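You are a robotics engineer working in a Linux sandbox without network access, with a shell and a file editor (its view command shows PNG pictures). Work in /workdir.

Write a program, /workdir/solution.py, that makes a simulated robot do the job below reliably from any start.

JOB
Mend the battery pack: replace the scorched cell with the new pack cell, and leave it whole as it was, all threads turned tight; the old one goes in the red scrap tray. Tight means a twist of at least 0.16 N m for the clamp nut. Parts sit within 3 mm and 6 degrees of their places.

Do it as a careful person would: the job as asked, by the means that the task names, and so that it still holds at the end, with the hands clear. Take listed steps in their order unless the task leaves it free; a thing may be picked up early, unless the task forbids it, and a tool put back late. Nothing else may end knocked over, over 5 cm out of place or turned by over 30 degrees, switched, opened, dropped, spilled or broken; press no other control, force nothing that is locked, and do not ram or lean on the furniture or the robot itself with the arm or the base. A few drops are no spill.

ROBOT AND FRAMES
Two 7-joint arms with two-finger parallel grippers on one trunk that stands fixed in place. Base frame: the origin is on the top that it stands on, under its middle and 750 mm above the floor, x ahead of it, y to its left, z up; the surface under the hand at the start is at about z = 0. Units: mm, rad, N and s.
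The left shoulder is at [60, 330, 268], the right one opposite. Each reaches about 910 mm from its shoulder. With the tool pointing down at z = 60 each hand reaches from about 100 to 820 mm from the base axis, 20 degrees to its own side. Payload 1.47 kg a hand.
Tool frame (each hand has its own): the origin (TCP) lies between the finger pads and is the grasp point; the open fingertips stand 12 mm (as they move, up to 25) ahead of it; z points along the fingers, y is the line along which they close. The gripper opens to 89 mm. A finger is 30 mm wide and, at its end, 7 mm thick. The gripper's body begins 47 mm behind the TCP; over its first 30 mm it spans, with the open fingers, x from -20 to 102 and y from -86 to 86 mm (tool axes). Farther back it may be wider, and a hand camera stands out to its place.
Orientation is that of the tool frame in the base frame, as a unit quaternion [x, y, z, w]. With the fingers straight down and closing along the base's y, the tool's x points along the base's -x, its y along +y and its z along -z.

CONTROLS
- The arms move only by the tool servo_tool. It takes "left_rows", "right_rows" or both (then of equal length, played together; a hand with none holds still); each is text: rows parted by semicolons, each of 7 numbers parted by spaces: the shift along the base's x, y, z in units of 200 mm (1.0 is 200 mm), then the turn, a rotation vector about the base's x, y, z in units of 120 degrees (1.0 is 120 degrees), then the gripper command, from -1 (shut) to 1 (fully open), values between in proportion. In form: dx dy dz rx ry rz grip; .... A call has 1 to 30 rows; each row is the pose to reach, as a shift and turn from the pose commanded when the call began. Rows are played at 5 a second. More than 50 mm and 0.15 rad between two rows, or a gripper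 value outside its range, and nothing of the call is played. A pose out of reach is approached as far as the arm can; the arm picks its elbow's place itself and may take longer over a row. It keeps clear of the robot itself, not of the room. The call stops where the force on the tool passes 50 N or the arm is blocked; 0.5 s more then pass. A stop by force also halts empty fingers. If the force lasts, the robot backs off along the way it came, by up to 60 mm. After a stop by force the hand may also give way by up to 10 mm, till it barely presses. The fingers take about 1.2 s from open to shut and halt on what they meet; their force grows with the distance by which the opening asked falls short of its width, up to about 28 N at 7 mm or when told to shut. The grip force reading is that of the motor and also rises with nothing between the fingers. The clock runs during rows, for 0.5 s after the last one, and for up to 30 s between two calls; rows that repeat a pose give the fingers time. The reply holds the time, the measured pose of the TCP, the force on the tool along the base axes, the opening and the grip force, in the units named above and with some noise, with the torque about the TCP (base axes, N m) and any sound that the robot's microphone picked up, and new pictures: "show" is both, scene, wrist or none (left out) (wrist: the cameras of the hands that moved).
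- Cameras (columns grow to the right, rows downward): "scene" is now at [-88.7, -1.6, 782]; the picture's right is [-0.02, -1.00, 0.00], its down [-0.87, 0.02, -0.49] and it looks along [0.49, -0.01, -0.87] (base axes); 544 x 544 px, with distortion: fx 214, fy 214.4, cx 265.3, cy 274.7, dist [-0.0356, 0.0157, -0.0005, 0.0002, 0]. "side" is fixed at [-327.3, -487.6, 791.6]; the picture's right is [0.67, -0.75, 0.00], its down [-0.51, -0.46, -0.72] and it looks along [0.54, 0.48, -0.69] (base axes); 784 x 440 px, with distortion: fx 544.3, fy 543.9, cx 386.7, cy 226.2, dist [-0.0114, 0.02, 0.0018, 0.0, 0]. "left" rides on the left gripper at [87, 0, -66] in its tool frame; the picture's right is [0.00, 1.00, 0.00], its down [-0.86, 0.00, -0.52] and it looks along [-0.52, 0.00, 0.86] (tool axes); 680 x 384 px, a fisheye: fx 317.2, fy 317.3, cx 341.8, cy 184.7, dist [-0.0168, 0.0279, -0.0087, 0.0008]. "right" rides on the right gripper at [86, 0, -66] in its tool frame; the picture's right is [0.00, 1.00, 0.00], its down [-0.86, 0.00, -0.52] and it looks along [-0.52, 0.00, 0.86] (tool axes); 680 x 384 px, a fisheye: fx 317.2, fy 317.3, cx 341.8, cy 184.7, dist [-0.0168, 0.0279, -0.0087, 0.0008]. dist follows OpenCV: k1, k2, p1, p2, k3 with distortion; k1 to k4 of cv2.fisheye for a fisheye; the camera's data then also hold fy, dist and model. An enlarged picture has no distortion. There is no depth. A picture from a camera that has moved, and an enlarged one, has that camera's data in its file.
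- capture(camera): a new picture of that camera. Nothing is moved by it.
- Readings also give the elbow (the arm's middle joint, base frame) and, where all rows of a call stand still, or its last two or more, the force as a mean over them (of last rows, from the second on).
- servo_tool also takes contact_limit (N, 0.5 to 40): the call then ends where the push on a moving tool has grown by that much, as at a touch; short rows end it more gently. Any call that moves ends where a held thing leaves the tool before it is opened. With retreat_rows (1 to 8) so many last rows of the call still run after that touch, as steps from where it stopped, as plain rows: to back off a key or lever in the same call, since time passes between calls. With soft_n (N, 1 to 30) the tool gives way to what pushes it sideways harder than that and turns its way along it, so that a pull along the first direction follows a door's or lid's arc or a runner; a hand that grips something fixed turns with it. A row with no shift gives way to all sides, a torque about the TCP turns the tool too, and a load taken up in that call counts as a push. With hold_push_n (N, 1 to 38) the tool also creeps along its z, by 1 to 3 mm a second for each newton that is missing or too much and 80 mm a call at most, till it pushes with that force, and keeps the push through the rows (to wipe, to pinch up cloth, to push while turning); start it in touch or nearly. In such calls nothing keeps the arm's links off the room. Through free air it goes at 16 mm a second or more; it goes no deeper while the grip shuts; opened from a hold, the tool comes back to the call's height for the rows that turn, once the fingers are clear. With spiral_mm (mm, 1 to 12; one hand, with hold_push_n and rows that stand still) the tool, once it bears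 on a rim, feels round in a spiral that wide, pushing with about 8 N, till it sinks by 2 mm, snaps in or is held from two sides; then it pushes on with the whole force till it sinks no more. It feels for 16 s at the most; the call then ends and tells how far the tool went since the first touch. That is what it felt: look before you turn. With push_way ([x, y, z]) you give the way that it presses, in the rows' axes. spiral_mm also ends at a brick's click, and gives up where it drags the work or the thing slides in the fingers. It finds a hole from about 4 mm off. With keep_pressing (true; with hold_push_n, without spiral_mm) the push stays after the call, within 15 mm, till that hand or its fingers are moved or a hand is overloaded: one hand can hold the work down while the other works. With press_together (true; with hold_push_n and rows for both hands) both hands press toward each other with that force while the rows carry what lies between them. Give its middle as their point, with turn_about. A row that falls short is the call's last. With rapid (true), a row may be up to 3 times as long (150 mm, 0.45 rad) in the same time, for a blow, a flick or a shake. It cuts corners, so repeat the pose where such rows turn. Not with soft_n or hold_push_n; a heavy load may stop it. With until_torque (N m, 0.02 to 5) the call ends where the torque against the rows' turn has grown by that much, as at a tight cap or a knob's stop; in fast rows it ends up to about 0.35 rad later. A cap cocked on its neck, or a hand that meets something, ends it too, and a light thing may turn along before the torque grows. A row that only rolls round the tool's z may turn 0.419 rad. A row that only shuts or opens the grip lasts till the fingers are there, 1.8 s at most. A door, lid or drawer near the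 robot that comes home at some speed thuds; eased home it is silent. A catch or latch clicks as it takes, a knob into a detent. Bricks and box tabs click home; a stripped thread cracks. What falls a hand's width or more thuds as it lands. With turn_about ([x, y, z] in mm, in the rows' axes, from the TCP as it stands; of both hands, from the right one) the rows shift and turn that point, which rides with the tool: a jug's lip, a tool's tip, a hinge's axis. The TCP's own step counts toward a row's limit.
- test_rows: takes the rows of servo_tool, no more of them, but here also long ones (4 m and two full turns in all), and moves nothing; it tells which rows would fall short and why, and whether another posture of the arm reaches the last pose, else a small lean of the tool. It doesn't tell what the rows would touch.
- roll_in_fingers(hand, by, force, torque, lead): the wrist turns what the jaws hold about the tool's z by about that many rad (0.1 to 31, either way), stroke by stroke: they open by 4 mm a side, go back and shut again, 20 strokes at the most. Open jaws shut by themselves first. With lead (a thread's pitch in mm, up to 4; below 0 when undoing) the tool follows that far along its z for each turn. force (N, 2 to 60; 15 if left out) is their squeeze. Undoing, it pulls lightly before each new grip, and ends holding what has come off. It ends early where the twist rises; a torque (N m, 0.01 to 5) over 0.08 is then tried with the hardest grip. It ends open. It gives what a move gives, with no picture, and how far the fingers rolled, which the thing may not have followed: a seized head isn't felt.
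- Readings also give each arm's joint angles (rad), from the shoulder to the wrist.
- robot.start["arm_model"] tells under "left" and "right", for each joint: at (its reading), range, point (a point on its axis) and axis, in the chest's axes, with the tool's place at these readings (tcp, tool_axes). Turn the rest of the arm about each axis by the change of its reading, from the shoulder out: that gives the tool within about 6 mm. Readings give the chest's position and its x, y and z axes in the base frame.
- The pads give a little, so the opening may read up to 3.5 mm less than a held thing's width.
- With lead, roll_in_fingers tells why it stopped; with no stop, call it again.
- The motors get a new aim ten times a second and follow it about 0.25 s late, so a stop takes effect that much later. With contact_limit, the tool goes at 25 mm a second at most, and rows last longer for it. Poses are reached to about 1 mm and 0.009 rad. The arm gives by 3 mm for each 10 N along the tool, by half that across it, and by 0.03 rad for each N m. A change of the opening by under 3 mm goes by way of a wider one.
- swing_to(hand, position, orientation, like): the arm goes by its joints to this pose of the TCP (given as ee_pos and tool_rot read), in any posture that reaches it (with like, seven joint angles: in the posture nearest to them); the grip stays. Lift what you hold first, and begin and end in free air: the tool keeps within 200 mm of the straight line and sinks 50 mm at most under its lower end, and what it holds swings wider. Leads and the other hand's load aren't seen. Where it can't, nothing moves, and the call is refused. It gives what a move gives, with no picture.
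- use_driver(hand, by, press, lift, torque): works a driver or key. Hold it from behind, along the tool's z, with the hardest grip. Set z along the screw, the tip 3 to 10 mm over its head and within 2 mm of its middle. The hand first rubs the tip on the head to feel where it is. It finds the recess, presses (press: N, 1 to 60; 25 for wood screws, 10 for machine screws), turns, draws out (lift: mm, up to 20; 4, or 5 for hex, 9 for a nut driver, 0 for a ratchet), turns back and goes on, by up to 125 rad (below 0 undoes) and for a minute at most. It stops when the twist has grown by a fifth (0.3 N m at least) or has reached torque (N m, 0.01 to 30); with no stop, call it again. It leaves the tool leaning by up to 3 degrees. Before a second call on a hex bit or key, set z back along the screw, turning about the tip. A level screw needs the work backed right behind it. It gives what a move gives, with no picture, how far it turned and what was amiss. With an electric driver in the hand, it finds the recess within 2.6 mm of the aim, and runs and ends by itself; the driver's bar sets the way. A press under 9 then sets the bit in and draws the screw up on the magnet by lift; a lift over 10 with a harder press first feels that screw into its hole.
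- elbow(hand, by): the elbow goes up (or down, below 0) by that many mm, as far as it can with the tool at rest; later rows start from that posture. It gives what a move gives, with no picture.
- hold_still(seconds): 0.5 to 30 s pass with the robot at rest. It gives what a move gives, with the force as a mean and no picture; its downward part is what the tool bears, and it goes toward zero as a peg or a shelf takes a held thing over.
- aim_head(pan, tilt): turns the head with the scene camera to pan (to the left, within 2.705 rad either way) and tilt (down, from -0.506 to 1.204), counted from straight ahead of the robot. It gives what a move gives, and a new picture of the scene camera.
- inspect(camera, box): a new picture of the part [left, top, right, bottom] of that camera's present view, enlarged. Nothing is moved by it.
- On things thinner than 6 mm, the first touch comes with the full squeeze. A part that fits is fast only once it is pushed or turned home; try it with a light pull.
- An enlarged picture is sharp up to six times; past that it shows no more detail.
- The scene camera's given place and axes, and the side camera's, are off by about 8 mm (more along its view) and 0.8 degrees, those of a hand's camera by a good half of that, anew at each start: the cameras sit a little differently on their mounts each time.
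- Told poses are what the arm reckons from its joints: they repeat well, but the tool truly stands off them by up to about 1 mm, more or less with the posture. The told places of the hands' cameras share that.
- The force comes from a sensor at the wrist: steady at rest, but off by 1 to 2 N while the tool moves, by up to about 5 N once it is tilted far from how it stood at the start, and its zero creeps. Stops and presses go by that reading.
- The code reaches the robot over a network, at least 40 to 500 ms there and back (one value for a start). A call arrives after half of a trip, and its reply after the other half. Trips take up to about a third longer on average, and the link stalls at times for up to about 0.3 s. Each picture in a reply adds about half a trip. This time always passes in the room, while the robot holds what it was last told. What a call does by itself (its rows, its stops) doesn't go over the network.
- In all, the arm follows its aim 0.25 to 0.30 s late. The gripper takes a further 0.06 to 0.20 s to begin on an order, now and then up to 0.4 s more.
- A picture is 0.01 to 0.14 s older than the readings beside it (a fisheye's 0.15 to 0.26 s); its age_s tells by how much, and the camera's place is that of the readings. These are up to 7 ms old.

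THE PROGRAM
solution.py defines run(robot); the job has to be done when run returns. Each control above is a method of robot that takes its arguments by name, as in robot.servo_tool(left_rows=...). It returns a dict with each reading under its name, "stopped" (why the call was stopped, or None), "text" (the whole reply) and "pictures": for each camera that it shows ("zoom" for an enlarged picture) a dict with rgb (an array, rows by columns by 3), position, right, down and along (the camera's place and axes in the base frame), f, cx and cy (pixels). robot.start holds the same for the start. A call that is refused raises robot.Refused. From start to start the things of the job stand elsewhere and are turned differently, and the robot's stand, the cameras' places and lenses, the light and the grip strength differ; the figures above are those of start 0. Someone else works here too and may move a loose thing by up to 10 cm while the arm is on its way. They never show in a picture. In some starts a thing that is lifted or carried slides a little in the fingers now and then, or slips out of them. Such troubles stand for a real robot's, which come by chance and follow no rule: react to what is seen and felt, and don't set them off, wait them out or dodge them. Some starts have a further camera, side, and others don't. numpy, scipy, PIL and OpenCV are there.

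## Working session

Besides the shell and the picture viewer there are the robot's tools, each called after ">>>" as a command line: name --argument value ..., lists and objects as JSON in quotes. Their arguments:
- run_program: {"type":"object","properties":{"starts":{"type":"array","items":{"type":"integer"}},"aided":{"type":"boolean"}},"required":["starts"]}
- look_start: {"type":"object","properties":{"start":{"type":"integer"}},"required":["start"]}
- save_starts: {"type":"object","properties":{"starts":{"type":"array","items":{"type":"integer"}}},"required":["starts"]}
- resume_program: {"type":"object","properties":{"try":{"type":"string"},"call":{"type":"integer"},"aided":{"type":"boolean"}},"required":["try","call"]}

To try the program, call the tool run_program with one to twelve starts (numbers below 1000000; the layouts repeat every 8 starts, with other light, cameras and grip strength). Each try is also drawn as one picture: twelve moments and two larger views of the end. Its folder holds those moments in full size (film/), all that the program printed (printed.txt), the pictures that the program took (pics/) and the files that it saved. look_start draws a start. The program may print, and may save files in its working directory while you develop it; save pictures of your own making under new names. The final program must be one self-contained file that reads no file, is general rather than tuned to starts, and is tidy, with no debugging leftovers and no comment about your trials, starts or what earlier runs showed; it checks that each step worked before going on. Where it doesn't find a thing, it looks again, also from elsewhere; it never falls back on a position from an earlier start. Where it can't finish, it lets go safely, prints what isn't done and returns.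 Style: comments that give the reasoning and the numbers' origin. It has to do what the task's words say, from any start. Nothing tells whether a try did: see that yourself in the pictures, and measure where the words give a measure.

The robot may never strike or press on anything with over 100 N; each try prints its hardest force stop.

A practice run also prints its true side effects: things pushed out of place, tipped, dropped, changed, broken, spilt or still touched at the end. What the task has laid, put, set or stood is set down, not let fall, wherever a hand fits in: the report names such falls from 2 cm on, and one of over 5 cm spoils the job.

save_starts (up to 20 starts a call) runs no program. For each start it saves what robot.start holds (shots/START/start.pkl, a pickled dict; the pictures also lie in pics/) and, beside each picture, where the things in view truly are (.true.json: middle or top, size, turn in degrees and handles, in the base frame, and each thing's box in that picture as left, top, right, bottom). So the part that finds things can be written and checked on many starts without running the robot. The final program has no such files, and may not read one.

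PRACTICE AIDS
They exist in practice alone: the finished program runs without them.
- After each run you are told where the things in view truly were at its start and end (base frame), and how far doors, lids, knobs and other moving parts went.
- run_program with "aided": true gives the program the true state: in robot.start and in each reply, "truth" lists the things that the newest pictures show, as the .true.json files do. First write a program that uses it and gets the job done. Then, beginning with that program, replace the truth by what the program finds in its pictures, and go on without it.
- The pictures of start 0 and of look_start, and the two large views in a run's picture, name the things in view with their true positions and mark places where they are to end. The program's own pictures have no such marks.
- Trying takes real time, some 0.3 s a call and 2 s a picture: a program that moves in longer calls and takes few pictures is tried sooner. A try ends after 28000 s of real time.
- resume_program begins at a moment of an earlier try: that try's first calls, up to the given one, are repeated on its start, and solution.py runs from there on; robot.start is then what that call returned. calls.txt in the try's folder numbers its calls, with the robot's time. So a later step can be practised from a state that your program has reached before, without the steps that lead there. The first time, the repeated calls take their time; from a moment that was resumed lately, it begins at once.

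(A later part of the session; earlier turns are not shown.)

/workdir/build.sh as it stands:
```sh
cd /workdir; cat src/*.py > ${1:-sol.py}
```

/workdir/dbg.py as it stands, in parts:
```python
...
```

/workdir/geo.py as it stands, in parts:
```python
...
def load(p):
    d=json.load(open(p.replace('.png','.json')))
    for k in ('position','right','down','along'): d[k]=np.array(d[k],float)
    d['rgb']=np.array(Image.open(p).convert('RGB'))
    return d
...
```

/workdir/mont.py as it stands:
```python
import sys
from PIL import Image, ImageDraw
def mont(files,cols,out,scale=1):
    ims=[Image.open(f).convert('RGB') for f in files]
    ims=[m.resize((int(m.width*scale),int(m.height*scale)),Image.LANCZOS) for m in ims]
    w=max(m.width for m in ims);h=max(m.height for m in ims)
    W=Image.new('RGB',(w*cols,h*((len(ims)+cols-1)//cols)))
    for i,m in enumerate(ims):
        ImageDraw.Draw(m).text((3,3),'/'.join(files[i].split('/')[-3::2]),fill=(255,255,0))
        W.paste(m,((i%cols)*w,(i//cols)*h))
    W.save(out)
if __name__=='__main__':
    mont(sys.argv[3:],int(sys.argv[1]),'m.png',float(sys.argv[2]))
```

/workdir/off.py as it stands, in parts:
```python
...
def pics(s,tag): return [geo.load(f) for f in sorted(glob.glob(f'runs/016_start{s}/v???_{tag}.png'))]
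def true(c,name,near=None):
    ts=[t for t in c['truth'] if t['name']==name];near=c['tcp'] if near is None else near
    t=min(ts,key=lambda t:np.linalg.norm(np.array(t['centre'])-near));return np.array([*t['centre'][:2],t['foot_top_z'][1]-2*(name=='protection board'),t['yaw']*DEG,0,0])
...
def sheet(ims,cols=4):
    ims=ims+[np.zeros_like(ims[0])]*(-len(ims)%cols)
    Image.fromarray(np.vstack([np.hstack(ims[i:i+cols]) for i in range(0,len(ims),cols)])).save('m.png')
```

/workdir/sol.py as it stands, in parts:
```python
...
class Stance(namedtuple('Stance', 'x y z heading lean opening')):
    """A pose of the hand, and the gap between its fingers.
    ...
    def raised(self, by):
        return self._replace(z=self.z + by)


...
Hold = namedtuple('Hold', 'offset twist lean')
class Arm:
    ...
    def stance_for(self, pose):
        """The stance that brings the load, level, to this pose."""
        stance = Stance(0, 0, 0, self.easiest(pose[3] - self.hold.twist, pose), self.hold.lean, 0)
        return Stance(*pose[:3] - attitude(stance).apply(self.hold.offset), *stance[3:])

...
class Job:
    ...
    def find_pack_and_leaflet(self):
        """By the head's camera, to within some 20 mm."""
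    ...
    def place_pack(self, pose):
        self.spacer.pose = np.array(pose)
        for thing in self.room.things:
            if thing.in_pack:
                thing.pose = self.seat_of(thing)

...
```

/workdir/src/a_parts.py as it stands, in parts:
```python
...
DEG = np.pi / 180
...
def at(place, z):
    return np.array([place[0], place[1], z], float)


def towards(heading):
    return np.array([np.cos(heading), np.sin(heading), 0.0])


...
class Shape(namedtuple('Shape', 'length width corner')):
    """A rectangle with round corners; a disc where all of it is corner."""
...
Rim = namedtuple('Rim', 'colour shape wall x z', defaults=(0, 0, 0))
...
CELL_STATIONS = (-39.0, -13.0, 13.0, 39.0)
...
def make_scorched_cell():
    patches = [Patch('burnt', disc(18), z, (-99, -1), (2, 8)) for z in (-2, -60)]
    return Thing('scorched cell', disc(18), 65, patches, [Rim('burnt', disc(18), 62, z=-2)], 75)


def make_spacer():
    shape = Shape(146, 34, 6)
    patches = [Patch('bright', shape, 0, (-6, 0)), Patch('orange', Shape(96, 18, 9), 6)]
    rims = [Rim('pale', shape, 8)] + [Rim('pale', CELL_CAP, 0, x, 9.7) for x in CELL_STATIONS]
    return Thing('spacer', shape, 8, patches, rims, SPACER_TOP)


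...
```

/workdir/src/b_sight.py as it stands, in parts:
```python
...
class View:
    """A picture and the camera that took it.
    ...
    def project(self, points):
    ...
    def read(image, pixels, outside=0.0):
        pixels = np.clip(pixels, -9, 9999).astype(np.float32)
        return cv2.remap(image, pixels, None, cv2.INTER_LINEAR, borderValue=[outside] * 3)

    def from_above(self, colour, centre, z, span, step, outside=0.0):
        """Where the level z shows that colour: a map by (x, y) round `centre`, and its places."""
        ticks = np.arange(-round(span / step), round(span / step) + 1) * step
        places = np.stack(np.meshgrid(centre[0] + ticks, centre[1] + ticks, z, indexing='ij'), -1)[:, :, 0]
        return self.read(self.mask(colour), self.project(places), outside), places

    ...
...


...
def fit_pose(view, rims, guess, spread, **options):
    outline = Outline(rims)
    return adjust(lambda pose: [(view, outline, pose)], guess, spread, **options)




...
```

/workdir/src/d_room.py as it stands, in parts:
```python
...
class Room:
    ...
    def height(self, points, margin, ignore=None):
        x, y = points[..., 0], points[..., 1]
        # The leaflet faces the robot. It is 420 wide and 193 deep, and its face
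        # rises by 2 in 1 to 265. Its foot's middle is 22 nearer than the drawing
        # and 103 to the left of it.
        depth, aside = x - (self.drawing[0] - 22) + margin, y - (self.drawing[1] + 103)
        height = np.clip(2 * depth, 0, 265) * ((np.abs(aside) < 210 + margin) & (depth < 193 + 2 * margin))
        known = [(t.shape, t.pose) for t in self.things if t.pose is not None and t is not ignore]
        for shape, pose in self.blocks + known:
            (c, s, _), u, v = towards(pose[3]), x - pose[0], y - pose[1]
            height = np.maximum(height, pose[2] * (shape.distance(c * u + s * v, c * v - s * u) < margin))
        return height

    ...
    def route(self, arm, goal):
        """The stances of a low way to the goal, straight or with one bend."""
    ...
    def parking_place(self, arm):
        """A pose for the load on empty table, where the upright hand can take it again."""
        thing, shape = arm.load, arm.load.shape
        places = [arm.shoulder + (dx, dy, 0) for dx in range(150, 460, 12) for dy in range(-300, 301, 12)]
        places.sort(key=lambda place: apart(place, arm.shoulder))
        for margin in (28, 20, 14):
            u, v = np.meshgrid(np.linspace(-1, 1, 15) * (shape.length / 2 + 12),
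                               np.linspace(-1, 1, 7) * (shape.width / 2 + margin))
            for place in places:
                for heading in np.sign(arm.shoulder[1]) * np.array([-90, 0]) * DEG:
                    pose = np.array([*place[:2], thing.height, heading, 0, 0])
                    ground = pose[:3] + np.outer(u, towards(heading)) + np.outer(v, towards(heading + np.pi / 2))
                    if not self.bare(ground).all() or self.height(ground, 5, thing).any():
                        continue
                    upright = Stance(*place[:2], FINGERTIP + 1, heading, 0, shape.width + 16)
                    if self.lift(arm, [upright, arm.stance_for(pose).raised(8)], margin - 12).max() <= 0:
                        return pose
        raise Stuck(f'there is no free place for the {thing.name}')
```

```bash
            # The parts are parked on the side where the scorched cell has to go.
            self.use(self.nearest_arm(self.tray.pose))
            self.see_pack()
            if thing in self.nuts:
                self.unscrew(thing)
            else:
                heading = self.arm.easiest(thing.pose[3], thing.pose, np.pi)
                grip = grip_stance(thing, heading, 0, thing.height - 1, 8)
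                self.take(thing, grip, POST_TOP + 12 + thing.height - thing.seat)
            self.park()
        self.locate(thing)

    def scrap(self, cell):
        self.use(self.nearest_arm(self.tray.pose))
        if cell.in_pack:
            self.see_pack()
            # The spacer leaves 11 mm of the cell free. The lean lets the hand work near its own shoulder.
            heading = self.arm.easiest(cell.pose[3], cell.pose, np.pi)
            self.take(cell, grip_stance(cell, heading, -20 * DEG, 9.5, 8), 75)
        else:
            self.pick_up(cell)
        self.locate(self.tray)
        arm, tray = self.arm, self.tray.pose
        spots = [tray[:3] + turn_of(tray).apply([x, y, 0]) for x in (0, -15, 15, -30, 30) for y in (0, -12, 12)]
        poses = [np.array([*at(spot, TRAY_FLOOR + cell.height), arm.bearing(spot), 0, 0]) for spot in spots]
        lifts = self.room.lift(arm, [arm.stance_for(pose) for pose in poses], 8)
        self.set_down(poses[np.maximum(lifts, self.tray.height).argmin()])

    # Closing the pack

    def install(self, thing):
        if not thing.in_pack:
            self.pick_up(thing)
            self.insert(thing)
        self.see_pack()

    def bring_over(self, thing, heading, foot):
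        """Holds the load exactly over its seat, with its foot at that height. Returns the stance in the seat."""
        arm, seat = self.arm, self.seat_of(thing)
        seat[3] = heading
        lift = foot + thing.height - thing.seat
        self.travel(arm.stance_for(seat).raised(lift + 10))
        if not self.measure_hold():
            raise Misfit(f'the {thing.name} does not show clearly in the fingers')
        arm.settle(arm.stance_for(seat).raised(lift))
        return arm.stance_for(seat)

    def insert(self, thing):
        arm, pack = self.arm, self.spacer.pose
        goal = self.bring_over(thing, arm.easiest(pack[3], pack, np.pi), 85 if thing.round else POST_TOP + 6)
        # A cell is let go just before the fingers would meet the spacer.
        short = max(SPACER_TOP + 2 - self.finger_height(goal), -3)
        for force in (5, 7, 9):
            if not arm.feel(goal.raised(short), force, step=2) or arm.stance.z < goal.z + max(short, 0) + 2.5:
                break
            arm.move(arm.aim, pause=3, strict=False, hold_push_n=force + 1, push_way=[0, 0, -1])
        else:
            raise Misfit(f'the {thing.name} does not go in')
        arm.release()
        thing.in_pack, thing.pose = True, self.seat_of(thing)
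        arm.move(arm.aim.raised(30), step=10)
        if thing.round and self.touch(thing) > thing.seat + 2:
            raise Stuck(f'the {thing.name} stands too high')

    @staticmethod
    def finger_height(stance):
        return stance.z - FINGERTIP * np.cos(stance.lean) - FINGER_HALF * abs(np.sin(stance.lean))

    def touch(self, thing):
        """The height of a part's top in the pack, felt with the shut fingers."""
        arm, seat = self.arm, self.seat_of(thing)
        stance = Stance(*seat[:3] + FINGERTIP * UP, arm.easiest(seat[3], seat, np.pi), 0, 0)
        self.travel(stance.raised(18)._replace(opening=arm.aim.opening))
        arm.set_opening(0)
        arm.settle(stance.raised(13))
        if not arm.feel(stance.raised(-5), 3, step=1):
            raise Misfit(f'the {thing.name} is not in its place')
        top = arm.stance.z - FINGERTIP
        arm.move(stance.raised(18))
        return top

    # The nuts

    def at_nut(self, nut, top, side):
        """The open hand round the head of a nut, wound to one side of its stroke."""
        seat = self.seat_of(nut)
        heading = self.arm.bearing(seat) / 3 + side * STROKE / 2
        return Stance(*at(seat, top + FINGERTIP - 13), heading, 0, nut.shape.width + 8)

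    def stroke(self, nut, angle, **options):
        """Takes a new grip and turns the nut by `angle` (above 0 undoes it), following the thread."""
        arm = self.arm
        start = self.at_nut(nut, 0, -np.sign(angle))._replace(z=arm.aim.z)
        shut = start._replace(opening=0)
        end = shut._replace(heading=start.heading + angle).raised(angle / (2 * np.pi) * PITCH)
        ways = [start._replace(heading=arm.aim.heading), start, shut]
        if options:
            arm.move(*ways)
            ways = [shut]
        return arm.move(*ways, end, **options)

    def thread_holds(self):
        """Tries the gripped nut with a light pull: 2 mm make 6 N if it does not come along."""
        arm, stance = self.arm, self.arm.aim
        arm.move(stance.raised(2), step=1, pause=3)
        pull = arm.idle_force - arm.force
        arm.move(stance)
        return pull > 1.2

    def let_go_of(self, nut):
        self.arm.set_opening(nut.shape.width + 8)
        self.arm.move(self.arm.aim.raised(25), step=10)

    def unscrew(self, nut):
        arm = self.arm
        top = self.touch(nut)
        self.tight_top.setdefault(nut, top)
        grip = self.at_nut(nut, top, -1)
        self.reach_down(grip)
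        # The thread holds for about six turns; the post's tip has none.
        for count in range(1, 22):
            self.stroke(nut, STROKE)
            risen = top - self.tight_top[nut] + count * STROKE / (2 * np.pi) * PITCH
            if risen > 6.5 and not self.thread_holds():
                break
        else:
            raise Misfit(f'the {nut.name} does not come off')
        nut.pose[2] = top + arm.stance.z - grip.z
        arm.grasp(nut)
        arm.move(arm.aim.raised(20), step=4)

    def start_thread(self, nut):
        arm = self.arm
        goal = self.bring_over(nut, self.at_nut(nut, 0, 1).heading, POST_TOP + 5)
        if not arm.feel(goal.raised(2), 3, step=1):
            raise Misfit(f'the {nut.name} missed its post')
        start = goal._replace(z=arm.stance.z - 1)
        arm.move(start, start._replace(heading=start.heading - STROKE).raised(-0.6))
        arm.load = None
        for _ in range(2):
            self.stroke(nut, -STROKE)
        if not self.thread_holds():
            arm.load = nut
            raise Misfit(f'the {nut.name} has not caught its thread')
        nut.in_pack, nut.pose = True, self.seat_of(nut)
        self.let_go_of(nut)

    def screw_on(self, nut):
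        """Leaves the nut 1 mm short: drawn down alone, it would lever up the lid's other end."""
        if not nut.in_pack:
            self.pick_up(nut)
            self.start_thread(nut)
        for _ in range(3):
            top = self.touch(nut)
            angle = (top - self.tight_top[nut] - 0.7) / PITCH * 2 * np.pi
            if angle < np.pi:
                self.see_pack()
                return
            self.reach_down(self.at_nut(nut, top, 1))
            count = int(angle / STROKE) + 1
            for _ in range(count):
                self.stroke(nut, -angle / count)
            self.let_go_of(nut)
        raise Misfit(f'the {nut.name} does not go down its thread')

    def tighten(self):
        # The first nut is tried again once the second bears on the lid as well.
        for nut in self.nuts + self.nuts[:1]:
            self.see_pack()
            self.reach_down(self.at_nut(nut, self.tight_top[nut], 1))
            self.draw_tight(nut)
            self.let_go_of(nut)
        for nut in self.nuts:
            if abs(self.touch(nut) - self.tight_top[nut]) > 2:
                raise Stuck(f'the {nut.name} is tight, but not at the height that it had')
        self.see_pack()

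    def draw_tight(self, nut):
        """The twist rises by about 0.03 N m with each step of 0.12 rad once the nut bears."""
        arm = self.arm
        for _ in range(6):
            self.stroke(nut, -0.01)
            start, readings = arm.aim, [0.0]
            while start.heading - arm.aim.heading < STROKE - 0.3:
                step = 0.12 if max(readings[-3:]) > 0.12 else 0.3
                arm.move(arm.aim._replace(heading=arm.aim.heading - step).raised(-step / (2 * np.pi) * PITCH))
                readings.append(arm.twist)
                if np.mean(readings[-2:]) >= TIGHT:
                    return
        raise Misfit(f'the {nut.name} does not get tight')

    def finish(self):
        """Leaves the hands empty and clear of the work."""
        try:
            self.back_off()
        except (Slipped, Misfit, Stuck):
            if self.arm.load:
                self.arm.feel(self.arm.aim._replace(z=FINGERTIP))
                self.arm.release()
        self.travel(self.arm.rest)


def run(robot):
    job = Job(robot)
    steps = job.steps()
    try:
        while steps:
            job.persist(*steps[0][1:])
            print('Done:', steps.pop(0)[0])
    except (Stuck, robot.Refused) as reason:
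        print(f'Giving up: {reason}')
        print('Not done:', '; '.join(step[0] for step in steps))
    try:
        job.finish()
    except (Slipped, Misfit, robot.Refused) as reason:
        print(f'Not done: taking the hand back to its rest ({reason})')
E
python3 - <<'E'
p='/workdir/src/b_sight.py';s=open(p).read()
s=s.replace('''

def rough_poses''','''
    def paleness(self, centre, radius):
        """The mean of the weakest colour channel over such a square: 1 for white."""
        places = self.from_above('pale', centre, centre[2], radius, radius / 6)[1]
        return float(self.read(self.rgb, self.project(places)).min(-1).mean())


def rough_poses''',1)
s+='''def mounting(views, poses, outline, z):
    """The camera's fix by which its views of one thing at height z agree.

    `poses` are what each view shows by itself. Returns the thing's true pose,
    the fix, and how well the two fit the views.
    """
    def pixels(view, pose):
        return view.project(turn_of(pose).apply(outline.points) + pose[:3]).ravel()

    def sightings(numbers):
        for view in views:
            view.correct(numbers[6:])
        return [(view, outline, numbers[:6]) for view in views]

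    def misfit(change):
        expected = [pixels(view, pose) for view, _, pose in sightings(guess + change * spread)]
        return np.r_[0.2 * (np.concatenate(expected) - seen), change]

    seen = np.concatenate([pixels(view, pose) for view, pose in zip(views, poses)])
    guess = np.r_[at(poses[-1], z), poses[-1][3], np.zeros(8)]
    spread = np.array([10, 10, 0, 0.1, 0, 0] + [0.008] * 3 + [4] * 3)
    guess = guess + least_squares(misfit, np.zeros(12)).x * spread
    numbers, quality = adjust(sightings, guess, spread, reaches=(2, 1.5, 1.5))
    return numbers[:6], numbers[6:], quality


'''
open(p,'w').write(s)
p='/workdir/src/a_parts.py';s=open(p).read()
s=s.replace("from scipy.spatial","from scipy.optimize import least_squares\nfrom scipy.spatial")
open(p,'w').write(s)
E
cat > dbg.py <<'E'


# ---- development log (not part of the program)
import time as _time, sys as _sys, pickle as _pickle
np.set_printoptions(precision=1,suppress=True,linewidth=220)
_LOG=open('log.txt','w');_N=[0,0.0];_TRUTH={}
def _log(*a): _LOG.write(' '.join(' '.join(str(x).split()) for x in (_N[0],'t%.0f'%_N[1],*a))+'\n');_LOG.flush()
_print=print
def print(*a): _log('##',*a);(a[0]=='Done:' and 'tighten' not in a[1]) or _print(_N[0],*a)
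def _p(p): return np.r_[p[:3],np.array(p[3:5])/DEG]
class _Robot:
    def __init__(s,r): s.r=r;s.start=r.start;s.Refused=r.Refused
    def __getattr__(s,k):
        def f(**kw):
            r=getattr(s.r,k)(**kw);_N[0]+=1;_N[1]=r.get('time',_N[1])
            if r.get('truth'): _TRUTH['t']=r['truth']
            side=kw.get('hand') or ('left' if 'left_rows' in kw else 'right' if 'right_rows' in kw else None)
            st=[];fr=_sys._getframe(1)
            while fr and fr.f_code.co_name not in('persist','run'): st.append(fr.f_code.co_name);fr=fr.f_back
            st='/'.join(x for x in st[::-1] if x not in('play','move'))
            if side: _log(st,side[0],np.array(r[side+'_ee_pos']),'f',np.array(r.get(side+'_mean force') or r[side+'_force']),'tq',r[side+'_torque'][2],'w',r[side+'_gripper_width'],'q',np.array(r[side+'_joint angles']),(r['stopped'] or '')[:110],[l for l in r['text'].split('\n') if not l.startswith(('left','right','chest','head','time','stopped'))] or '')
            else: _log(st,k)
            return r
        return f
_NAMES={'lid':'pack lid','bus bar':'copper bus bar','left nut':'clamp nut','right nut':'clamp nut','new cell':'pack cell','spacer':'cell spacer','red tray':'red scrap tray'}
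def _err(thing,pose):
    ts=[t for t in _TRUTH.get('t',[]) if t['name']==_NAMES.get(thing.name,thing.name)]
    if not ts: return ''
    c=lambda t:np.array([*t.get('centre',t.get('top'))[:2],t.get('foot_top_z',[0,26])[1]])
    t=min(ts,key=lambda t:np.linalg.norm(c(t)-pose[:3]));return 'ERR %s %.1f tilt %s'%(pose[:3]-c(t),0 if thing.round else wrap(pose[3]-t['yaw']*DEG,np.pi)/DEG,t.get('tilt'))
_Q=[]
def _wrap(owner,name,after):
    old=owner[name] if isinstance(owner,dict) else getattr(owner,name)
    def new(*a,**k):
        r=old(*a,**k);after(r,*a);return r
    owner.__setitem__(name,new) if isinstance(owner,dict) else setattr(owner,name,new)
def _qs():
    s=' '.join('%.2f'%q for q in _Q[-8:]);_Q.clear();return s
_wrap(globals(),'fit_pose',lambda r,*a:_Q.append(r[1]))
_wrap(globals(),'mounting',lambda r,*a:_log('  MOUNT',_p(r[0]),r[1][:3]/DEG,r[1][3:],'q %.2f'%r[2],_qs(),'FIX',r[1].round(5).tolist()))
_wrap(Job,'sight',lambda r,s,t,*a:_log('  SIGHT',t.name,r and _p(t.pose),_qs(),r and _err(t,t.pose)))
_wrap(Job,'measure_hold',lambda r,s:_log('  HOLD',s.arm.load.name,s.arm.hold.offset,np.array(s.arm.hold[1:])/DEG,_qs(),_err(s.arm.load,s.arm.load_pose())))
_wrap(Job,'touch',lambda r,s,t:_log('  TOUCH',t.name,'%.1f'%r))
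_wrap(Job,'calibrate',lambda r,s:_log('  LEAFLET',s.room.drawing+[74.5,103]))
_wrap(Room,'route',lambda r,*a:apart(r[0],r[-1])>40 and _log('  ROUTE',*[_p(x).round() for x in r[:3]]))
_run=run
def run(robot):
    try: _run(_Robot(robot))
    except Exception:
        import traceback;print(traceback.format_exc()[-1500:])
E
cat > dev.sh <<'E'
cd /workdir; bash build.sh; cat sol.py dbg.py > solution.py; python3 -m pyflakes sol.py 2>/dev/null; python3 -c "import sol"
E
bash dev.sh; python3 t3.py top_board done_board top_cells near_cells done_new:cells parked_old:old parked_nut | cut -c1-300
```

```text
top_board
   16 [0. 0.] [ 0.    0.34 -0.06] 0.76   18 [0. 0.] [-0.36  0.22 -0.31] 0.80   19 [0. 0.] [-0.28  0.24  0.22] 0.72   20 [0. 0.] [ 0.01 -0.03 -0.16] 0.75   21 [ 0. -2.] [ 1.08 -0.56 -0.95] 0.40   23 [0. 0.] [ 0.02 -0.3  -0.01] 0.73
done_board
   18 [0. 0.] [ 0.38  0.55 -0.46] 0.75   19 [ 0. -2.] [-0.38 -0.84  0.09] 0.72   23 [ 0. -2.] [-0.63 -0.56 -0.21] 0.92
top_cells
   16 [0. 2.] [-0.37  0.63  1.  ] 0.53   18 [0. 2.] [ 0.11  0.6  -0.35] 0.71   19 [0. 0.] [-0.55  0.75  0.33] 0.61   20 [0. 0.] [-0.23 -0.24 -0.2 ] 0.72   21 [2. 2.] [ 2.25  0.43 -0.51] 0.56   23 [0. 0.] [-0.32 -0.2   0.  ] 0.68
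near_cells
   16 [0. 2.] [-0.2   0.64  0.9 ] 0.51   18 [0. 2.] [ 0.43  0.55 -0.39] 0.68   19 [0. 2.] [-0.64  0.56  0.45] 0.58   20 [0. 0.] [-0.36 -0.15 -0.16] 0.66   21 [2. 0.] [ 2.37 -0.14 -0.49] 0.54   23 [0. 0.] [-0.42 -0.11  0.05] 0.74
done_new:cells
   18 [ 0. -2.] [-0.22 -0.5  -0.26] 0.65   19 [0. 2.] [-0.26  1.27  0.32] 0.65   23 [ 0. -4.] [-0.98  0.07 -0.19] 0.49
parked_old:old
   18 none
   19 [ 27. -26.] [ 24.52 -23.83] 0.12   21 none
   23 none

parked_nut
   16 [ 2. -2.] [0.66 0.4 ] 0.92   16 [0. 0.] [0.09 0.32] 0.79   18 [ 0. -2.] [-0.44  0.22] 0.96   18 [ 0. -2.] [ 0.4  -0.22] 0.92   19 [ 0. -2.] [ 0.04 -0.46] 0.92   19 [ 0. -2.] [ 0.3  -0.01] 0.92   20 [ 0. -2.] [0.15 0.32] 1.00   20 [2. 0.] [0.73 0.72] 0.96   21 [0. 0.] [0.22 1.59] 0.71   21 [ 0.
```

```bash
cd /workdir && cat > t7.py <<'E'
from off import *
import pickle
class R:
    def __init__(s,c): s.start=pickle.load(open('shots/0/start.pkl','rb'));s.c=c
    def aim_head(s,**k): return {'pictures':{'scene':s.c}}
P={0:(125,43,319,2),1:(131,45,318,15),3:(108,-10,301,-9),4:(136,47,318,15),5:(143,35,318,15),6:(131,42,318,15),7:(125,14,318,15),2:(120,30,318,15)}
cs=[(s,pickle.load(open(f'shots/{s}/start.pkl','rb'))['pictures']['scene']) for s in range(16) if s!=2]+[(s,geo.load(f'runs/016_start{s}/pics/001_scene.png')) for s in range(16,24)]
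for s,c in cs:
    j=Job(R(c));t=time.time()
    try: j.find_pack_and_leaflet();print(s,j.spacer.pose[:2]-P[s%8][:2],round(j.spacer.pose[3]/DEG),j.room.drawing+[74.5,103]-P[s%8][2:],'%.1fs'%(time.time()-t),end=' | ')
    except Stuck as e: print(s,e)
E
python3 t7.py; python3 mont.py 3 0.8 runs/016_start{18,19}/v0*_{carried,parked}_old.png runs/016_start18/v04{3,5}*.png
```

```text
0 [3. 5.] 96 [3.5 5. ] 0.9s | 1 [-3.  1.] 96 [2.5 2. ] 0.9s | 3 [ 0. 12.] 92 [ 7.5 12. ] 0.9s | 4 [ 2. -3.] 80 [2.5 2. ] 1.0s | 5 [-5. 11.] 88 [-1.5 16. ] 1.0s | 6 [-13.  -4.] 84 [-9.5  0. ] 1.0s | 7 [-5. -4.] 96 [-1.5  0. ] 0.9s | 8 [-7.  7.] 96 [-6.5 11. ] 1.0s | 9 [-9.  3.] 100 [0.5 2. ] 0.9s | 10 [32.  4.] 84 [18.5  4. ] 1.0s | 11 [0. 6.] 92 [ 5.5 10. ] 1.0s | 12 [6. 5.] 80 [10.5  6. ] 0.9s | 13 [7. 5.] 88 [10.5 10. ] 0.9s | 14 [-7. -2.] 84 [-1.5  6. ] 0.9s | 15 [ 9. -2.] 96 [12.5 -6. ] 0.9s | 16 [-17. -17.] 96 [-16.5  -7. ] 1.0s | 17 [-5. -1.] 100 [-1.5  4. ] 0.9s | 18 [ 14. -12.] 84 [ -1.5 -12. ] 1.0s | 19 [-4.  2.] 92 [ 3.5 -2. ] 1.0s | 20 [4. 1.] 80 [4.5 2. ] 0.9s | 21 [-15.  -9.] 88 [-15.5  -8. ] 1.0s | 22 [7. 2.] 84 [14.5 12. ] 1.0s | 23 [11.  2.] 96 [16.5  4. ] 1.0s | 
```

View /workdir/m.png

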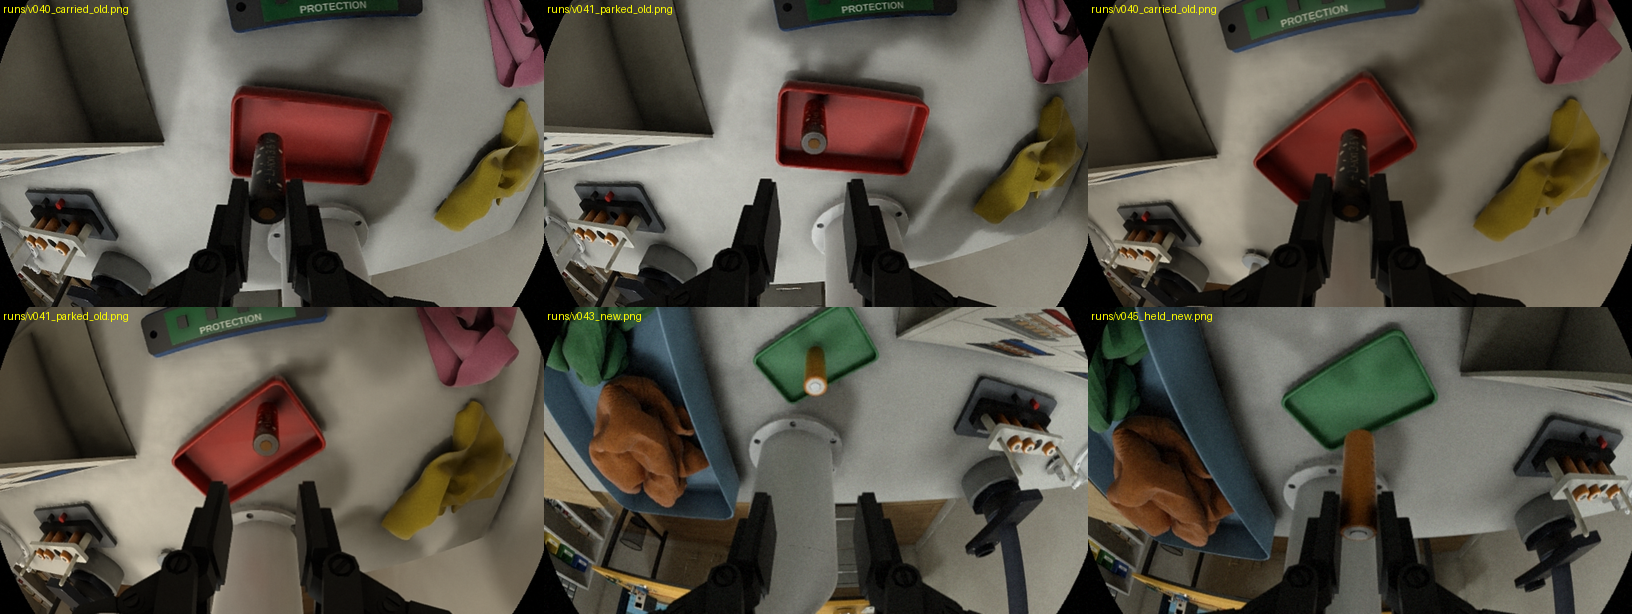

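```bash
cd /workdir && python3 - <<'E'
from off import *
import pickle
FIX=pickle.load(open('fix.pkl','rb'))
for s in (16,18,19,20,21,23):
  for c in pics(s,'near_cells'):
    v=View(c,FIX[s,'right']);t=true(c,'cell spacer');t,q=fit_pose(v,make_spacer().rims,t,[5,5,0,.1,0,0])
    P=[v.read(v.rgb,v.project(v.from_above('pale',t[:3]+x*towards(t[3]),73,7,1)[1])) for x in CELL_STATIONS]
    print(s,np.array([p[...,0].mean() for p in P]),np.array([v.paleness(at(t[:3]+x*towards(t[3]),75),5) for x in CELL_STATIONS]))
E
sed -i "s/'burnt', /'black', /g" src/a_parts.py; sed -i "/'burnt':/d" src/b_sight.py; sed -i 's/self.drawing\[0\] - 22/self.drawing[0] - 26/; s/self.drawing\[1\] + 103/self.drawing[1] + 100/; s/is 22 nearer/is 26 nearer/; s/and 103 to the left/and 100 to the left/' src/d_room.py; sed -i 's/\[74.5,103\]/[70.5,100]/' dbg.py; bash dev.sh
```

```text
16 [1.04 0.67 0.23 0.91] [1.01 0.58 0.09 0.81]
18 [0.91 0.81 0.27 0.78] [0.87 0.75 0.13 0.69]
19 [0.92 0.84 0.3  0.79] [0.88 0.79 0.14 0.7 ]
20 [0.7  0.69 0.36 0.94] [0.6  0.61 0.2  0.86]
21 [0.84 0.84 0.31 0.75] [0.74 0.85 0.16 0.69]
23 [1.02 0.84 0.3  0.73] [0.97 0.8  0.15 0.66]
```

>>> run_program --starts '[24,27]' --aided true

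```text
start 24: the program ran to its end; ended at 194 s after 64 calls; force stops 0; side effects: none; picture: runs/018_start24/film.png
truly, at the start (base frame, mm): battery pack base middle [125.0, 43.0, 59.0], turned -83.0 degrees; pack cell middle [121.0, 81.0, 42.0], turned -83.0 degrees; pack cell middle [124.0, 56.0, 42.0], turned -83.0 degrees; pack cell middle [221.0, 313.0, 37.0], turned -66.0 degrees; pack cell middle [130.0, 4.0, 42.0], turned -83.0 degrees; cell spacer middle [125.0, 43.0, 60.0], turned -83.0 degrees; copper bus bar middle [125.0, 43.0, 78.0], turned -83.0 degrees; pressure pad middle [125.0, 43.0, 85.0], turned -83.0 degrees; protection board middle [125.0, 43.0, 94.0], turned -83.0 degrees; pack lid middle [125.0, 43.0, 102.0], turned -83.0 degrees; clamp nut middle [118.0, 106.0, 114.0], turned -83.0 degrees; clamp nut middle [133.0, -21.0, 114.0], turned -83.0 degrees; scorched cell middle [127.0, 30.0, 42.0], turned -83.0 degrees; red scrap tray top [200.0, -357.0, 4.0], turned -75.0 degrees; leaflet middle [319.0, 2.0, 133.0], turned -90.0 degrees; dust blower middle [328.0, 335.0, 56.0], turned -85.0 degrees
truly, at the end (base frame, mm): battery pack base middle [125.0, 43.0, 59.0], turned -83.0 degrees; pack cell middle [121.0, 82.0, 43.0], turned -83.0 degrees; pack cell middle [124.0, 56.0, 43.0], turned -83.0 degrees; pack cell middle [221.0, 313.0, 37.0], turned -66.0 degrees; pack cell middle [130.0, 4.0, 42.0], turned -83.0 degrees; cell spacer middle [125.0, 43.0, 60.0], turned -83.0 degrees; pressure pad middle [125.0, 43.0, 85.0], turned -83.0 degrees; protection board middle [125.0, 43.0, 95.0], turned -83.0 degrees; pack lid middle [125.0, 43.0, 102.0], turned -83.0 degrees; clamp nut middle [118.0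, 107.0, 120.0], turned 157.0 degrees; clamp nut middle [133.0, -21.0, 114.0], turned -83.0 degrees; scorched cell middle [127.0, 30.0, 43.0], turned -83.0 degrees; red scrap tray top [200.0, -357.0, 4.0], turned -75.0 degrees; dust blower middle [328.0, 335.0, 56.0], turned -85.0 degrees; leaflet middle [547.0, 445.0, 133.0], turned -90.0 degrees; spares tray middle [221.0, 313.0, 6.0], turned -66.0 degrees
60 Giving up: there is no free place for the left nut
60 Not done: taking off the left nut; taking off the right nut; taking off the lid; taking off the protection board; taking off the pressure pad; taking off the bus bar; finding the scorched cell; putting the scorched cell in the red tray; fitting the new cell; fitting the bus bar; fitting the pressure pad; fitting the protection board; fitting the lid; screwing on the right nut; screwing on the left nut; tightening the nuts

start 27: the program ran to its end; ended at 188 s after 65 calls; force stops 0; side effects: none; picture: runs/018_start27/film.png
truly, at the start (base frame, mm): battery pack base middle [108.0, -10.0, 59.0], turned -89.0 degrees; pack cell middle [107.0, 29.0, 42.0], turned -89.0 degrees; pack cell middle [108.0, 3.0, 42.0], turned -89.0 degrees; pack cell middle [201.0, 337.0, 37.0], turned -112.0 degrees; pack cell middle [109.0, -49.0, 42.0], turned -89.0 degrees; cell spacer middle [108.0, -10.0, 60.0], turned -89.0 degrees; copper bus bar middle [108.0, -10.0, 78.0], turned -89.0 degrees; pressure pad middle [108.0, -10.0, 85.0], turned -89.0 degrees; protection board middle [108.0, -10.0, 94.0], turned -89.0 degrees; pack lid middle [108.0, -10.0, 102.0], turned -89.0 degrees; clamp nut middle [106.0, 54.0, 114.0], turned -89.0 degrees; clamp nut middle [110.0, -74.0, 114.0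], turned -89.0 degrees; scorched cell middle [108.0, -23.0, 42.0], turned -89.0 degrees; red scrap tray top [204.0, -347.0, 4.0], turned -64.0 degrees; leaflet middle [301.0, -9.0, 133.0], turned -89.0 degrees; folded t-shirt middle [540.0, 98.0, 31.0], turned 1.0 degrees
truly, at the end (base frame, mm): battery pack base middle [108.0, -9.0, 59.0], turned -88.0 degrees; pack cell middle [107.0, 30.0, 43.0], turned -88.0 degrees; pack cell middle [108.0, 4.0, 43.0], turned -88.0 degrees; pack cell middle [201.0, 337.0, 37.0], turned -112.0 degrees; pack cell middle [109.0, -48.0, 42.0], turned -88.0 degrees; cell spacer middle [108.0, -9.0, 60.0], turned -88.0 degrees; copper bus bar middle [108.0, -9.0, 78.0], turned -88.0 degrees; pressure pad middle [108.0, -9.0, 85.0], turned -88.0 degrees; protection board middle [108.0, -10.0, 95.0], turned -88.0 degrees; pack lid middle [108.0, -10.0, 102.0], turned -88.0 degrees; clamp nut middle [106.0, 55.0, 120.0], turned 152.0 degrees; clamp nut middle [110.0, -73.0, 114.0], turned -88.0 degrees; scorched cell middle [108.0, -22.0, 43.0], turned -88.0 degrees; red scrap tray top [204.0, -347.0, 4.0], turned -64.0 degrees; dust blower middle [328.0, 335.0, 56.0], turned -85.0 degrees; leaflet middle [547.0, 445.0, 133.0], turned -90.0 degrees
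61 Giving up: there is no free place for the left nut
61 Not done: taking off the left nut; taking off the right nut; taking off the lid; taking off the protection board; taking off the pressure pad; taking off the bus bar; finding the scorched cell; putting the scorched cell in the red tray; fitting the new cell; fitting the bus bar; fitting the pressure pad; fitting the protection board; fitting the lid; screwing on the right nut; screwing on the left nut; tightening the nuts
```

```bash
cd /workdir && sed 's/ q \[[^]]*\]//' runs/018_start24/log.txt | cut -c1-190 | grep -v "capture\|inspect"; ls runs/018_start24/pics | grep png | tr '\n' ' '
```

```text
1 t1 get_ready/unwind l [382.4 260.4 400.9] f [-0.4 0.2 0.4] tq -0.01 w 88.8  
2 t5 get_ready/unwind l [330. 330.4 399.6] f [-0.2 -0.1 0.6] tq 0.0 w 88.8  
3 t6 get_ready/unwind r [384.7 -71.1 399.4] f [ 0. -0.4 -0.6] tq 0.0 w 88.8  
4 t10 get_ready/unwind r [ 329.6 -330.4 400. ] f [ 0.1 0. -0.5] tq 0.0 w 88.8  
5 t11 get_ready/find_pack_and_leaflet aim_head
5 t11 ROUTE [330. 330. 400. 0. 0.] [224. 184. 332. -42. 0.] [118. 38. 265. -84. 0.]
6 t16 get_ready/new/calibrate/travel l [117.8 38. 264.8] f [-0.8 -0.8 0.1] tq 0.0 w 70.0  
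8 t19 get_ready/new/calibrate/travel l [123.2 40.7 195. ] f [-0.8 -0.4 0. ] tq 0.0 w 70.0  
9 t19 ROUTE [124. 41. 195. -84. 0.] [126. 19. 195. -44. 0.] [128. -3. 195. -4. 0.]
10 t23 get_ready/new/calibrate/travel l [128.1 -3.7 195.2] f [-0.8 -0.2 0.1] tq 0.0 w 70.0  
11 t23 ROUTE [128. -3. 195. -4. 0.] [125. 41. 195. -4. 0.] [121. 85. 195. -4. 0.]
12 t26 get_ready/new/calibrate/travel l [121.2 85.2 195.4] f [-0.4 0.4 0.3] tq 0.0 w 70.0  
13 t26 ROUTE [121. 85. 195. -4. 0.] [124. 63. 195. 34. 0.] [126. 41. 195. 71. 0.]
14 t30 get_ready/new/calibrate/travel l [126.2 40.2 195.7] f [-0.8 0. 0.3] tq 0.0 w 70.0  
15 t30 MOUNT [125.2 43.3 107. 96.4 0. ] [-0.3 0.2 0.1] [-3. 3. -4.] q 0.60 0.31 0.25 0.61 0.30 0.62 0.68 0.30 0.66 FIX [-0.00501, 0.00418, 0.00108, -2.95615, 2.972, -4.00209]
15 t30 LEAFLET [315.7 3.3]
15 t30 ROUTE [126. 41. 195. 71. 0.] [258. 305. 298. 36. 10.] [330. 330. 400. 0. 20.]
16 t35 get_ready/travel l [330.1 329. 400. ] f [-0.8 -0.1 0.7] tq 0.0 w 88.0  
17 t35 SIGHT red tray False  False
18 t35 SIGHT new cell [217.6 312.5 69. 0. 0. ] 0.77 0.73 ERR [-3.4 -0.5 0. ] 0.0 tilt 0
19 t38 get_ready/travel l [330.4 329.1 400.5] f [-0.9 -0. 0.4] tq 0.01 w 60.4  
19 t38 ROUTE [ 330. -330. 400. 0. 0.] [ 227. -144. 332. 48. 0.] [125. 43. 265. 96. 0.]
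20 t43 get_ready/new/calibrate/travel r [125. 43.3 264.9] f [-0.2 0.4 -0.6] tq 0.0 w 70.0  
22 t45 get_ready/new/calibrate/travel r [124.8 41.9 195.1] f [ 0.2 -0.3 -0.5] tq 0.0 w 70.0  
23 t45 ROUTE [124. 42. 195. 96. 0.] [122. 64. 195. 56. 0.] [120. 86. 195. 16. 0.]
24 t50 get_ready/new/calibrate/travel r [120.7 86.8 195.3] f [ 0. -0.5 -0.3] tq 0.0 w 70.0  
25 t50 ROUTE [120. 86. 195. 16. 0.] [125. 42. 195. 16. 0.] [129. -2. 195. 16. 0.]
26 t52 get_ready/new/calibrate/travel r [129.3 -1.7 194.8] f [-0.1 -0.3 -0.5] tq 0.0 w 70.0  
27 t52 ROUTE [129. -2. 195. 16. 0.] [127. 20. 195. -21. 0.] [125. 43. 195. -59. 0.]
28 t57 get_ready/new/calibrate/travel r [124.8 43. 195.1] f [-0.1 -0.1 -0.7] tq 0.0 w 70.0  
29 t57 MOUNT [125.3 42.3 107. 96.1 0. ] [0. 0.5 0.1] [-1.1 0.2 -1.2] q 0.58 0.32 0.51 0.55 0.32 0.53 0.51 0.33 0.51 FIX [0.00073, 0.00818, 0.00216, -1.06967, 0.18681, -1.17443]
29 t57 LEAFLET [315.8 2.3]
29 t57 ROUTE [125. 43. 195. -59. 0.] [ 227. -264. 298. -29. 10.] [ 330. -330. 400. 0. 20.]
30 t62 get_ready/travel r [ 330.7 -329.7 400.1] f [ 0.2 -0.7 -0. ] tq 0.01 w 88.0  
33 t62 SIGHT red tray [ 191.3 -356.3 10.6 105.2 0. ] 0.06 0.07 0.83 ERR [ -8.7 0.7 -15.4] 0.2 tilt None
34 t65 get_ready/travel r [ 330.4 -329.6 400.2] f [-0.2 -0.4 -0.3] tq 0.01 w 60.0  
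34 t65 ## Done: finding the pack, the new cell and the red tray
34 t65 ROUTE [ 330. -330. 400. 0. 0.] [ 198. -264. 298. 48. 0.] [125. 42. 197. 96. 0.]
35 t70 take_off/see_pack/locate/lookouts/travel r [124.9 42.9 197. ] f [-0.1 0.2 -0.6] tq 0.0 w 70.0  
36 t70 SIGHT lid [125.3 42.1 107. 96.1 0. ] 0.73 0.74 0.71 ERR [ 0.3 -0.9 0. ] -0.9 tilt 0
36 t70 ROUTE [125. 42. 197. 96. 0.] [122. 74. 181. 96. 0.] [118. 106. 165. 96. 0.]
37 t73 take_off/unscrew/new/touch/travel r [118.4 106.2 164.7] f [ 0.1 -0.2 -0.4] tq 0.0 w 70.0  
38 t75 take_off/unscrew/new/touch/set_opening r [118.5 106.1 164.7] f [-0.1 -0.5 -0.5] tq 0.0 w 0.0  
39 t76 take_off/unscrew/new/touch/settle r [118.7 106.2 160.1] f [ 0.2 -0.3 -0.3] tq 0.0 w 0.0  
40 t80 take_off/unscrew/new/touch/feel r [118.8 106.2 145.8] f [ 0.2 -0.3 -0.2] tq 0.01 w 0.0 stopped in row 17 (right hand): the force on the tool changed by as much as was asked; the comma
41 t82 take_off/unscrew/new/touch r [118.2 105.9 164.9] f [ 0.3 -0.4 -0.1] tq 0.0 w 0.0  
41 t82 TOUCH left nut 120.8
42 t88 take_off/unscrew/reach_down/travel r [118.7 105.7 157.3] f [ 0.3 -0.5 -0.4] tq 0.0 w 34.0  
43 t89 take_off/unscrew/reach_down/settle r [118.7 105.7 157.4] f [ 0.5 -0.5 -0.4] tq 0.0 w 34.0  
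44 t92 take_off/unscrew/reach_down/feel r [118.3 105.8 132.9] f [ 0.1 -0.1 -0.5] tq 0.01 w 34.0  
45 t95 take_off/unscrew/stroke r [118.2 105.7 133.4] f [-0.5 -0.2 -0.6] tq -0.03 w 25.2  
46 t101 take_off/unscrew/stroke r [118.3 105.6 133.9] f [ 0.2 -1.1 0.1] tq 0.02 w 25.6  
47 t108 take_off/unscrew/stroke r [118.3 105.5 134.2] f [ 0.4 -0.9 -0.6] tq 0.03 w 26.0  
48 t114 take_off/unscrew/stroke r [117.9 105.7 135. ] f [ 0.1 0.5 -0.3] tq -0.01 w 25.2  
49 t120 take_off/unscrew/stroke r [117.8 106. 135.2] f [-0.2 -0.2 0.1] tq -0.02 w 25.6  
50 t126 take_off/unscrew/stroke r [118.2 105.4 136.3] f [ 0.7 -0.4 -0.2] tq 0.02 w 26.0  
51 t132 take_off/unscrew/stroke r [118.1 105.6 136.5] f [-0.2 -0.1 -0.1] tq 0.02 w 25.2  
52 t138 take_off/unscrew/stroke r [117.8 106. 137.5] f [ 0.2 -0.2 -0.3] tq -0.01 w 25.6  
53 t144 take_off/unscrew/stroke r [117.6 105.9 137.7] f [ 0.3 -0.4 -0.5] tq 0.01 w 26.0  
54 t150 take_off/unscrew/stroke r [117.6 105.8 138.2] f [-2. -0.2 0.3] tq -0.02 w 25.2  
55 t156 take_off/unscrew/stroke r [117.9 106. 139. ] f [-0.2 -0.1 0.1] tq 0.0 w 25.6  
56 t162 take_off/unscrew/stroke r [117.8 106. 139.8] f [ 0. 0. -0.5] tq 0.0 w 26.0  
57 t164 take_off/unscrew/thread_holds r [117.9 106. 141.7] f [ 0. -0.3 -0.4] tq 0.0 w 26.0  
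58 t165 take_off/unscrew/thread_holds r [117.7 105.8 140.4] f [ 0. -0.5 -0.4] tq 0.01 w 26.0  
59 t166 take_off/unscrew/grasp/set_opening r [117.7 105.8 140.2] f [ 0. -0.2 -0.3] tq -0.01 w 26.0  
60 t168 take_off/unscrew r [118.4 105.6 160.2] f [ 0. -0.3 -0.4] tq 0.01 w 26.0  
60 t168 ## Giving up: there is no free place for the left nut
60 t168 ## Not done: taking off the left nut; taking off the right nut; taking off the lid; taking off the protection board; taking off the pressure pad; taking off the bus bar; finding the 
61 t175 finish/back_off r [118. 105.6 220.5] f [ 0. -0.4 -0.5] tq 0.0 w 26.0  
62 t186 finish/feel r [117.8 106. 139.1] f [0.3 0. 0.3] tq 0.02 w 26.0 stopped in row 29 (right hand): the force on the tool changed by as much as was asked; the commanded pose now 
63 t188 finish/release/set_opening r [117.8 106. 139.1] f [ 0.4 -0.4 -0.3] tq 0.0 w 33.6  
63 t188 ROUTE [118. 106. 206. 127. -0.] [194. -52. 270. 64. -0.] [ 330. -330. 400. 0. 0.]
64 t194 finish/travel r [ 329.7 -330.3 400.1] f [ 0.3 -0.8 -0.4] tq 0.0 w 59.6  
000_left.png 000_right.png 000_scene.png 000_side.png 006_scene.png 008_left.png 011_left.png 014_left.png 016_left.png 019_left.png 021_left.png 023_zoom.png 027_right.png 029_right.png 032_right.png 034_right.png 037_right.png 039_right.png 041_zoom.png 042_zoom.png 046_right.png 
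```

```bash
cd /workdir && sed -i 's/FINGERTIP + 1, heading, 0, shape.width + 16/FINGERTIP + 8, heading, 0, shape.width + 16/' src/d_room.py && bash dev.sh && cat > t8.py <<'E'
from off import *
import pickle,re
FIX=pickle.load(open('fix.pkl','rb'))
TR={16:(200,-357,-75),19:(204,-347,-64),21:(225,-331,-59),23:(223,-371,-105),20:(183,-311,-97)}
V=[(View(c,FIX[s,'right']),np.array([*TR[s][:2],26,TR[s][2]*DEG,0,0])) for s in (19,21,23) for tag in ('parked_old','survey') for c in pics(s,tag)]
R=[]
for L,W in ((130,76),(128,74),(126,72),(126,76),(124,74),(122,72)):
  for z in (26,22):
    for w in (12,20):
      F=[fit_pose(v,[Rim('red',Shape(L,W,8),w)],t+[0,0,z-26,0,0,0],[5,5,0,.1,0,0]) for v,t in V]
      R.append((round(np.mean([q for p,q in F]),2),L,W,z,w,np.round([p[0]-t[0] for (p,q),(v,t) in zip(F,V)],1).tolist()))
print(*sorted(R)[-4:],sep='\n')
E
python3 t8.py; cat > t9.py <<'E'
from off import *
import pickle,re
class R: start=pickle.load(open('shots/0/start.pkl','rb'))
ims=[]
for d,tr in (('runs/018_start24',(200,-357,26,-75*DEG)),('runs/018_start27',(204,-347,26,-64*DEG))):
    log=open(d+'/log.txt').read();fx=[np.array(eval(x)) for x in re.findall(r'FIX (.*)',log)]
    j=Job(R);j.room.drawing=np.array([float(x) for x in re.findall(r'LEAFLET \[(.*)\]',log)[-1].split()])-[70.5,100]
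    for k,side in enumerate(('left','right')): j.room.surveys[side]=View(geo.load(sorted(glob.glob(d+f'/pics/*_{side}.png'))[6]),fx[k])
    j.place_pack([125,40,107,1.57]);j.tray.pose=np.array([*tr,0,0]);a=j.arms[1]
    for t in j.nuts+j.plates[::-1]:
        a.load=t;a.hold=Hold(np.array([0,0,26.-t.height]),0,0);t0=time.time();t.pose=j.room.parking_place(a);t1=time.time()
        a.aim=Stance(125,40,156,1.6,0,0);r=j.room.route(a,a.stance_for(t.pose).raised(35));print(t.name,t.pose[:4],'%.1f %.1f'%(t1-t0,time.time()-t1),np.array(r[1][:4]))
    for side in ('left','right'):
        v=j.room.surveys[side];m,P=v.from_above('table',(330,330 if side=='left' else -400),0,340,1.5);im=(np.clip(v.read(v.rgb,v.project(P)),0,1.2)*200).astype(np.uint8)
        e=cv2.Canny((m>0.5).astype(np.uint8)*255,1,1)>0;im[e]=(255,255,0);h=j.room.height(P,0)>0;im[cv2.Canny(h.astype(np.uint8)*255,1,1)>0]=(255,0,255);ims.append(im[::-1,::-1])
sheet(ims,4)
E
python3 t9.py
```

```text
(np.float64(0.57), 128, 74, 22, 20, [-2.3, -0.9, -5.4, -1.7, -2.5, -2.6])
(np.float64(0.6), 126, 76, 22, 12, [-1.9, 0.2, -4.2, -0.8, -1.1, -1.4])
(np.float64(0.61), 122, 72, 26, 20, [-2.0, 1.1, -2.8, 0.2, -0.6, -1.2])
(np.float64(0.62), 124, 74, 26, 12, [-1.3, 2.6, -1.8, 1.8, 1.2, 0.1])
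left nut [ 294. -366.   15.   -0.] 0.2 0.1 [ 119.5  -103.    163.65    0.8 ]
right nut [ 294. -294.   15.   -0.] 0.1 0.1 [ 179.5  -247.    201.67    0.8 ]
lid [ 366.   -342.     10.      1.57] 0.1 0.1 [ 215.5  -271.    206.      1.59]
protection board [ 426.   -522.      8.      1.57] 0.3 0.1 [ 215.5  -241.    156.32    1.59]
pressure pad [ 258. -474.    8.   -0.] 0.1 0.1 [ 221.5  -277.    159.58    0.8 ]
bus bar [ 486.   -534.      6.      1.57] 0.3 0.1 [ 275.5  -307.    155.21    1.59]
left nut [ 270.   -438.     15.      1.57] 0.1 0.1 [ 197.5  -139.    156.09    1.59]
right nut [ 294. -378.   15.   -0.] 0.1 0.1 [ 209.5  -289.    168.13    0.8 ]
lid [ 366.   -354.     10.      1.57] 0.1 0.1 [ 215.5  -277.    215.96    1.59]
protection board [ 426.   -534.      8.      1.57] 0.3 0.1 [ 245.5  -307.    156.32    1.59]
pressure pad [ 498.   -534.      8.      1.57] 0.3 0.1 [ 251.5  -307.    155.75    1.59]
bus bar [ 246. -486.    6.   -0.] 0.4 0.1 [ 185.5  -223.    172.41    0.8 ]
```

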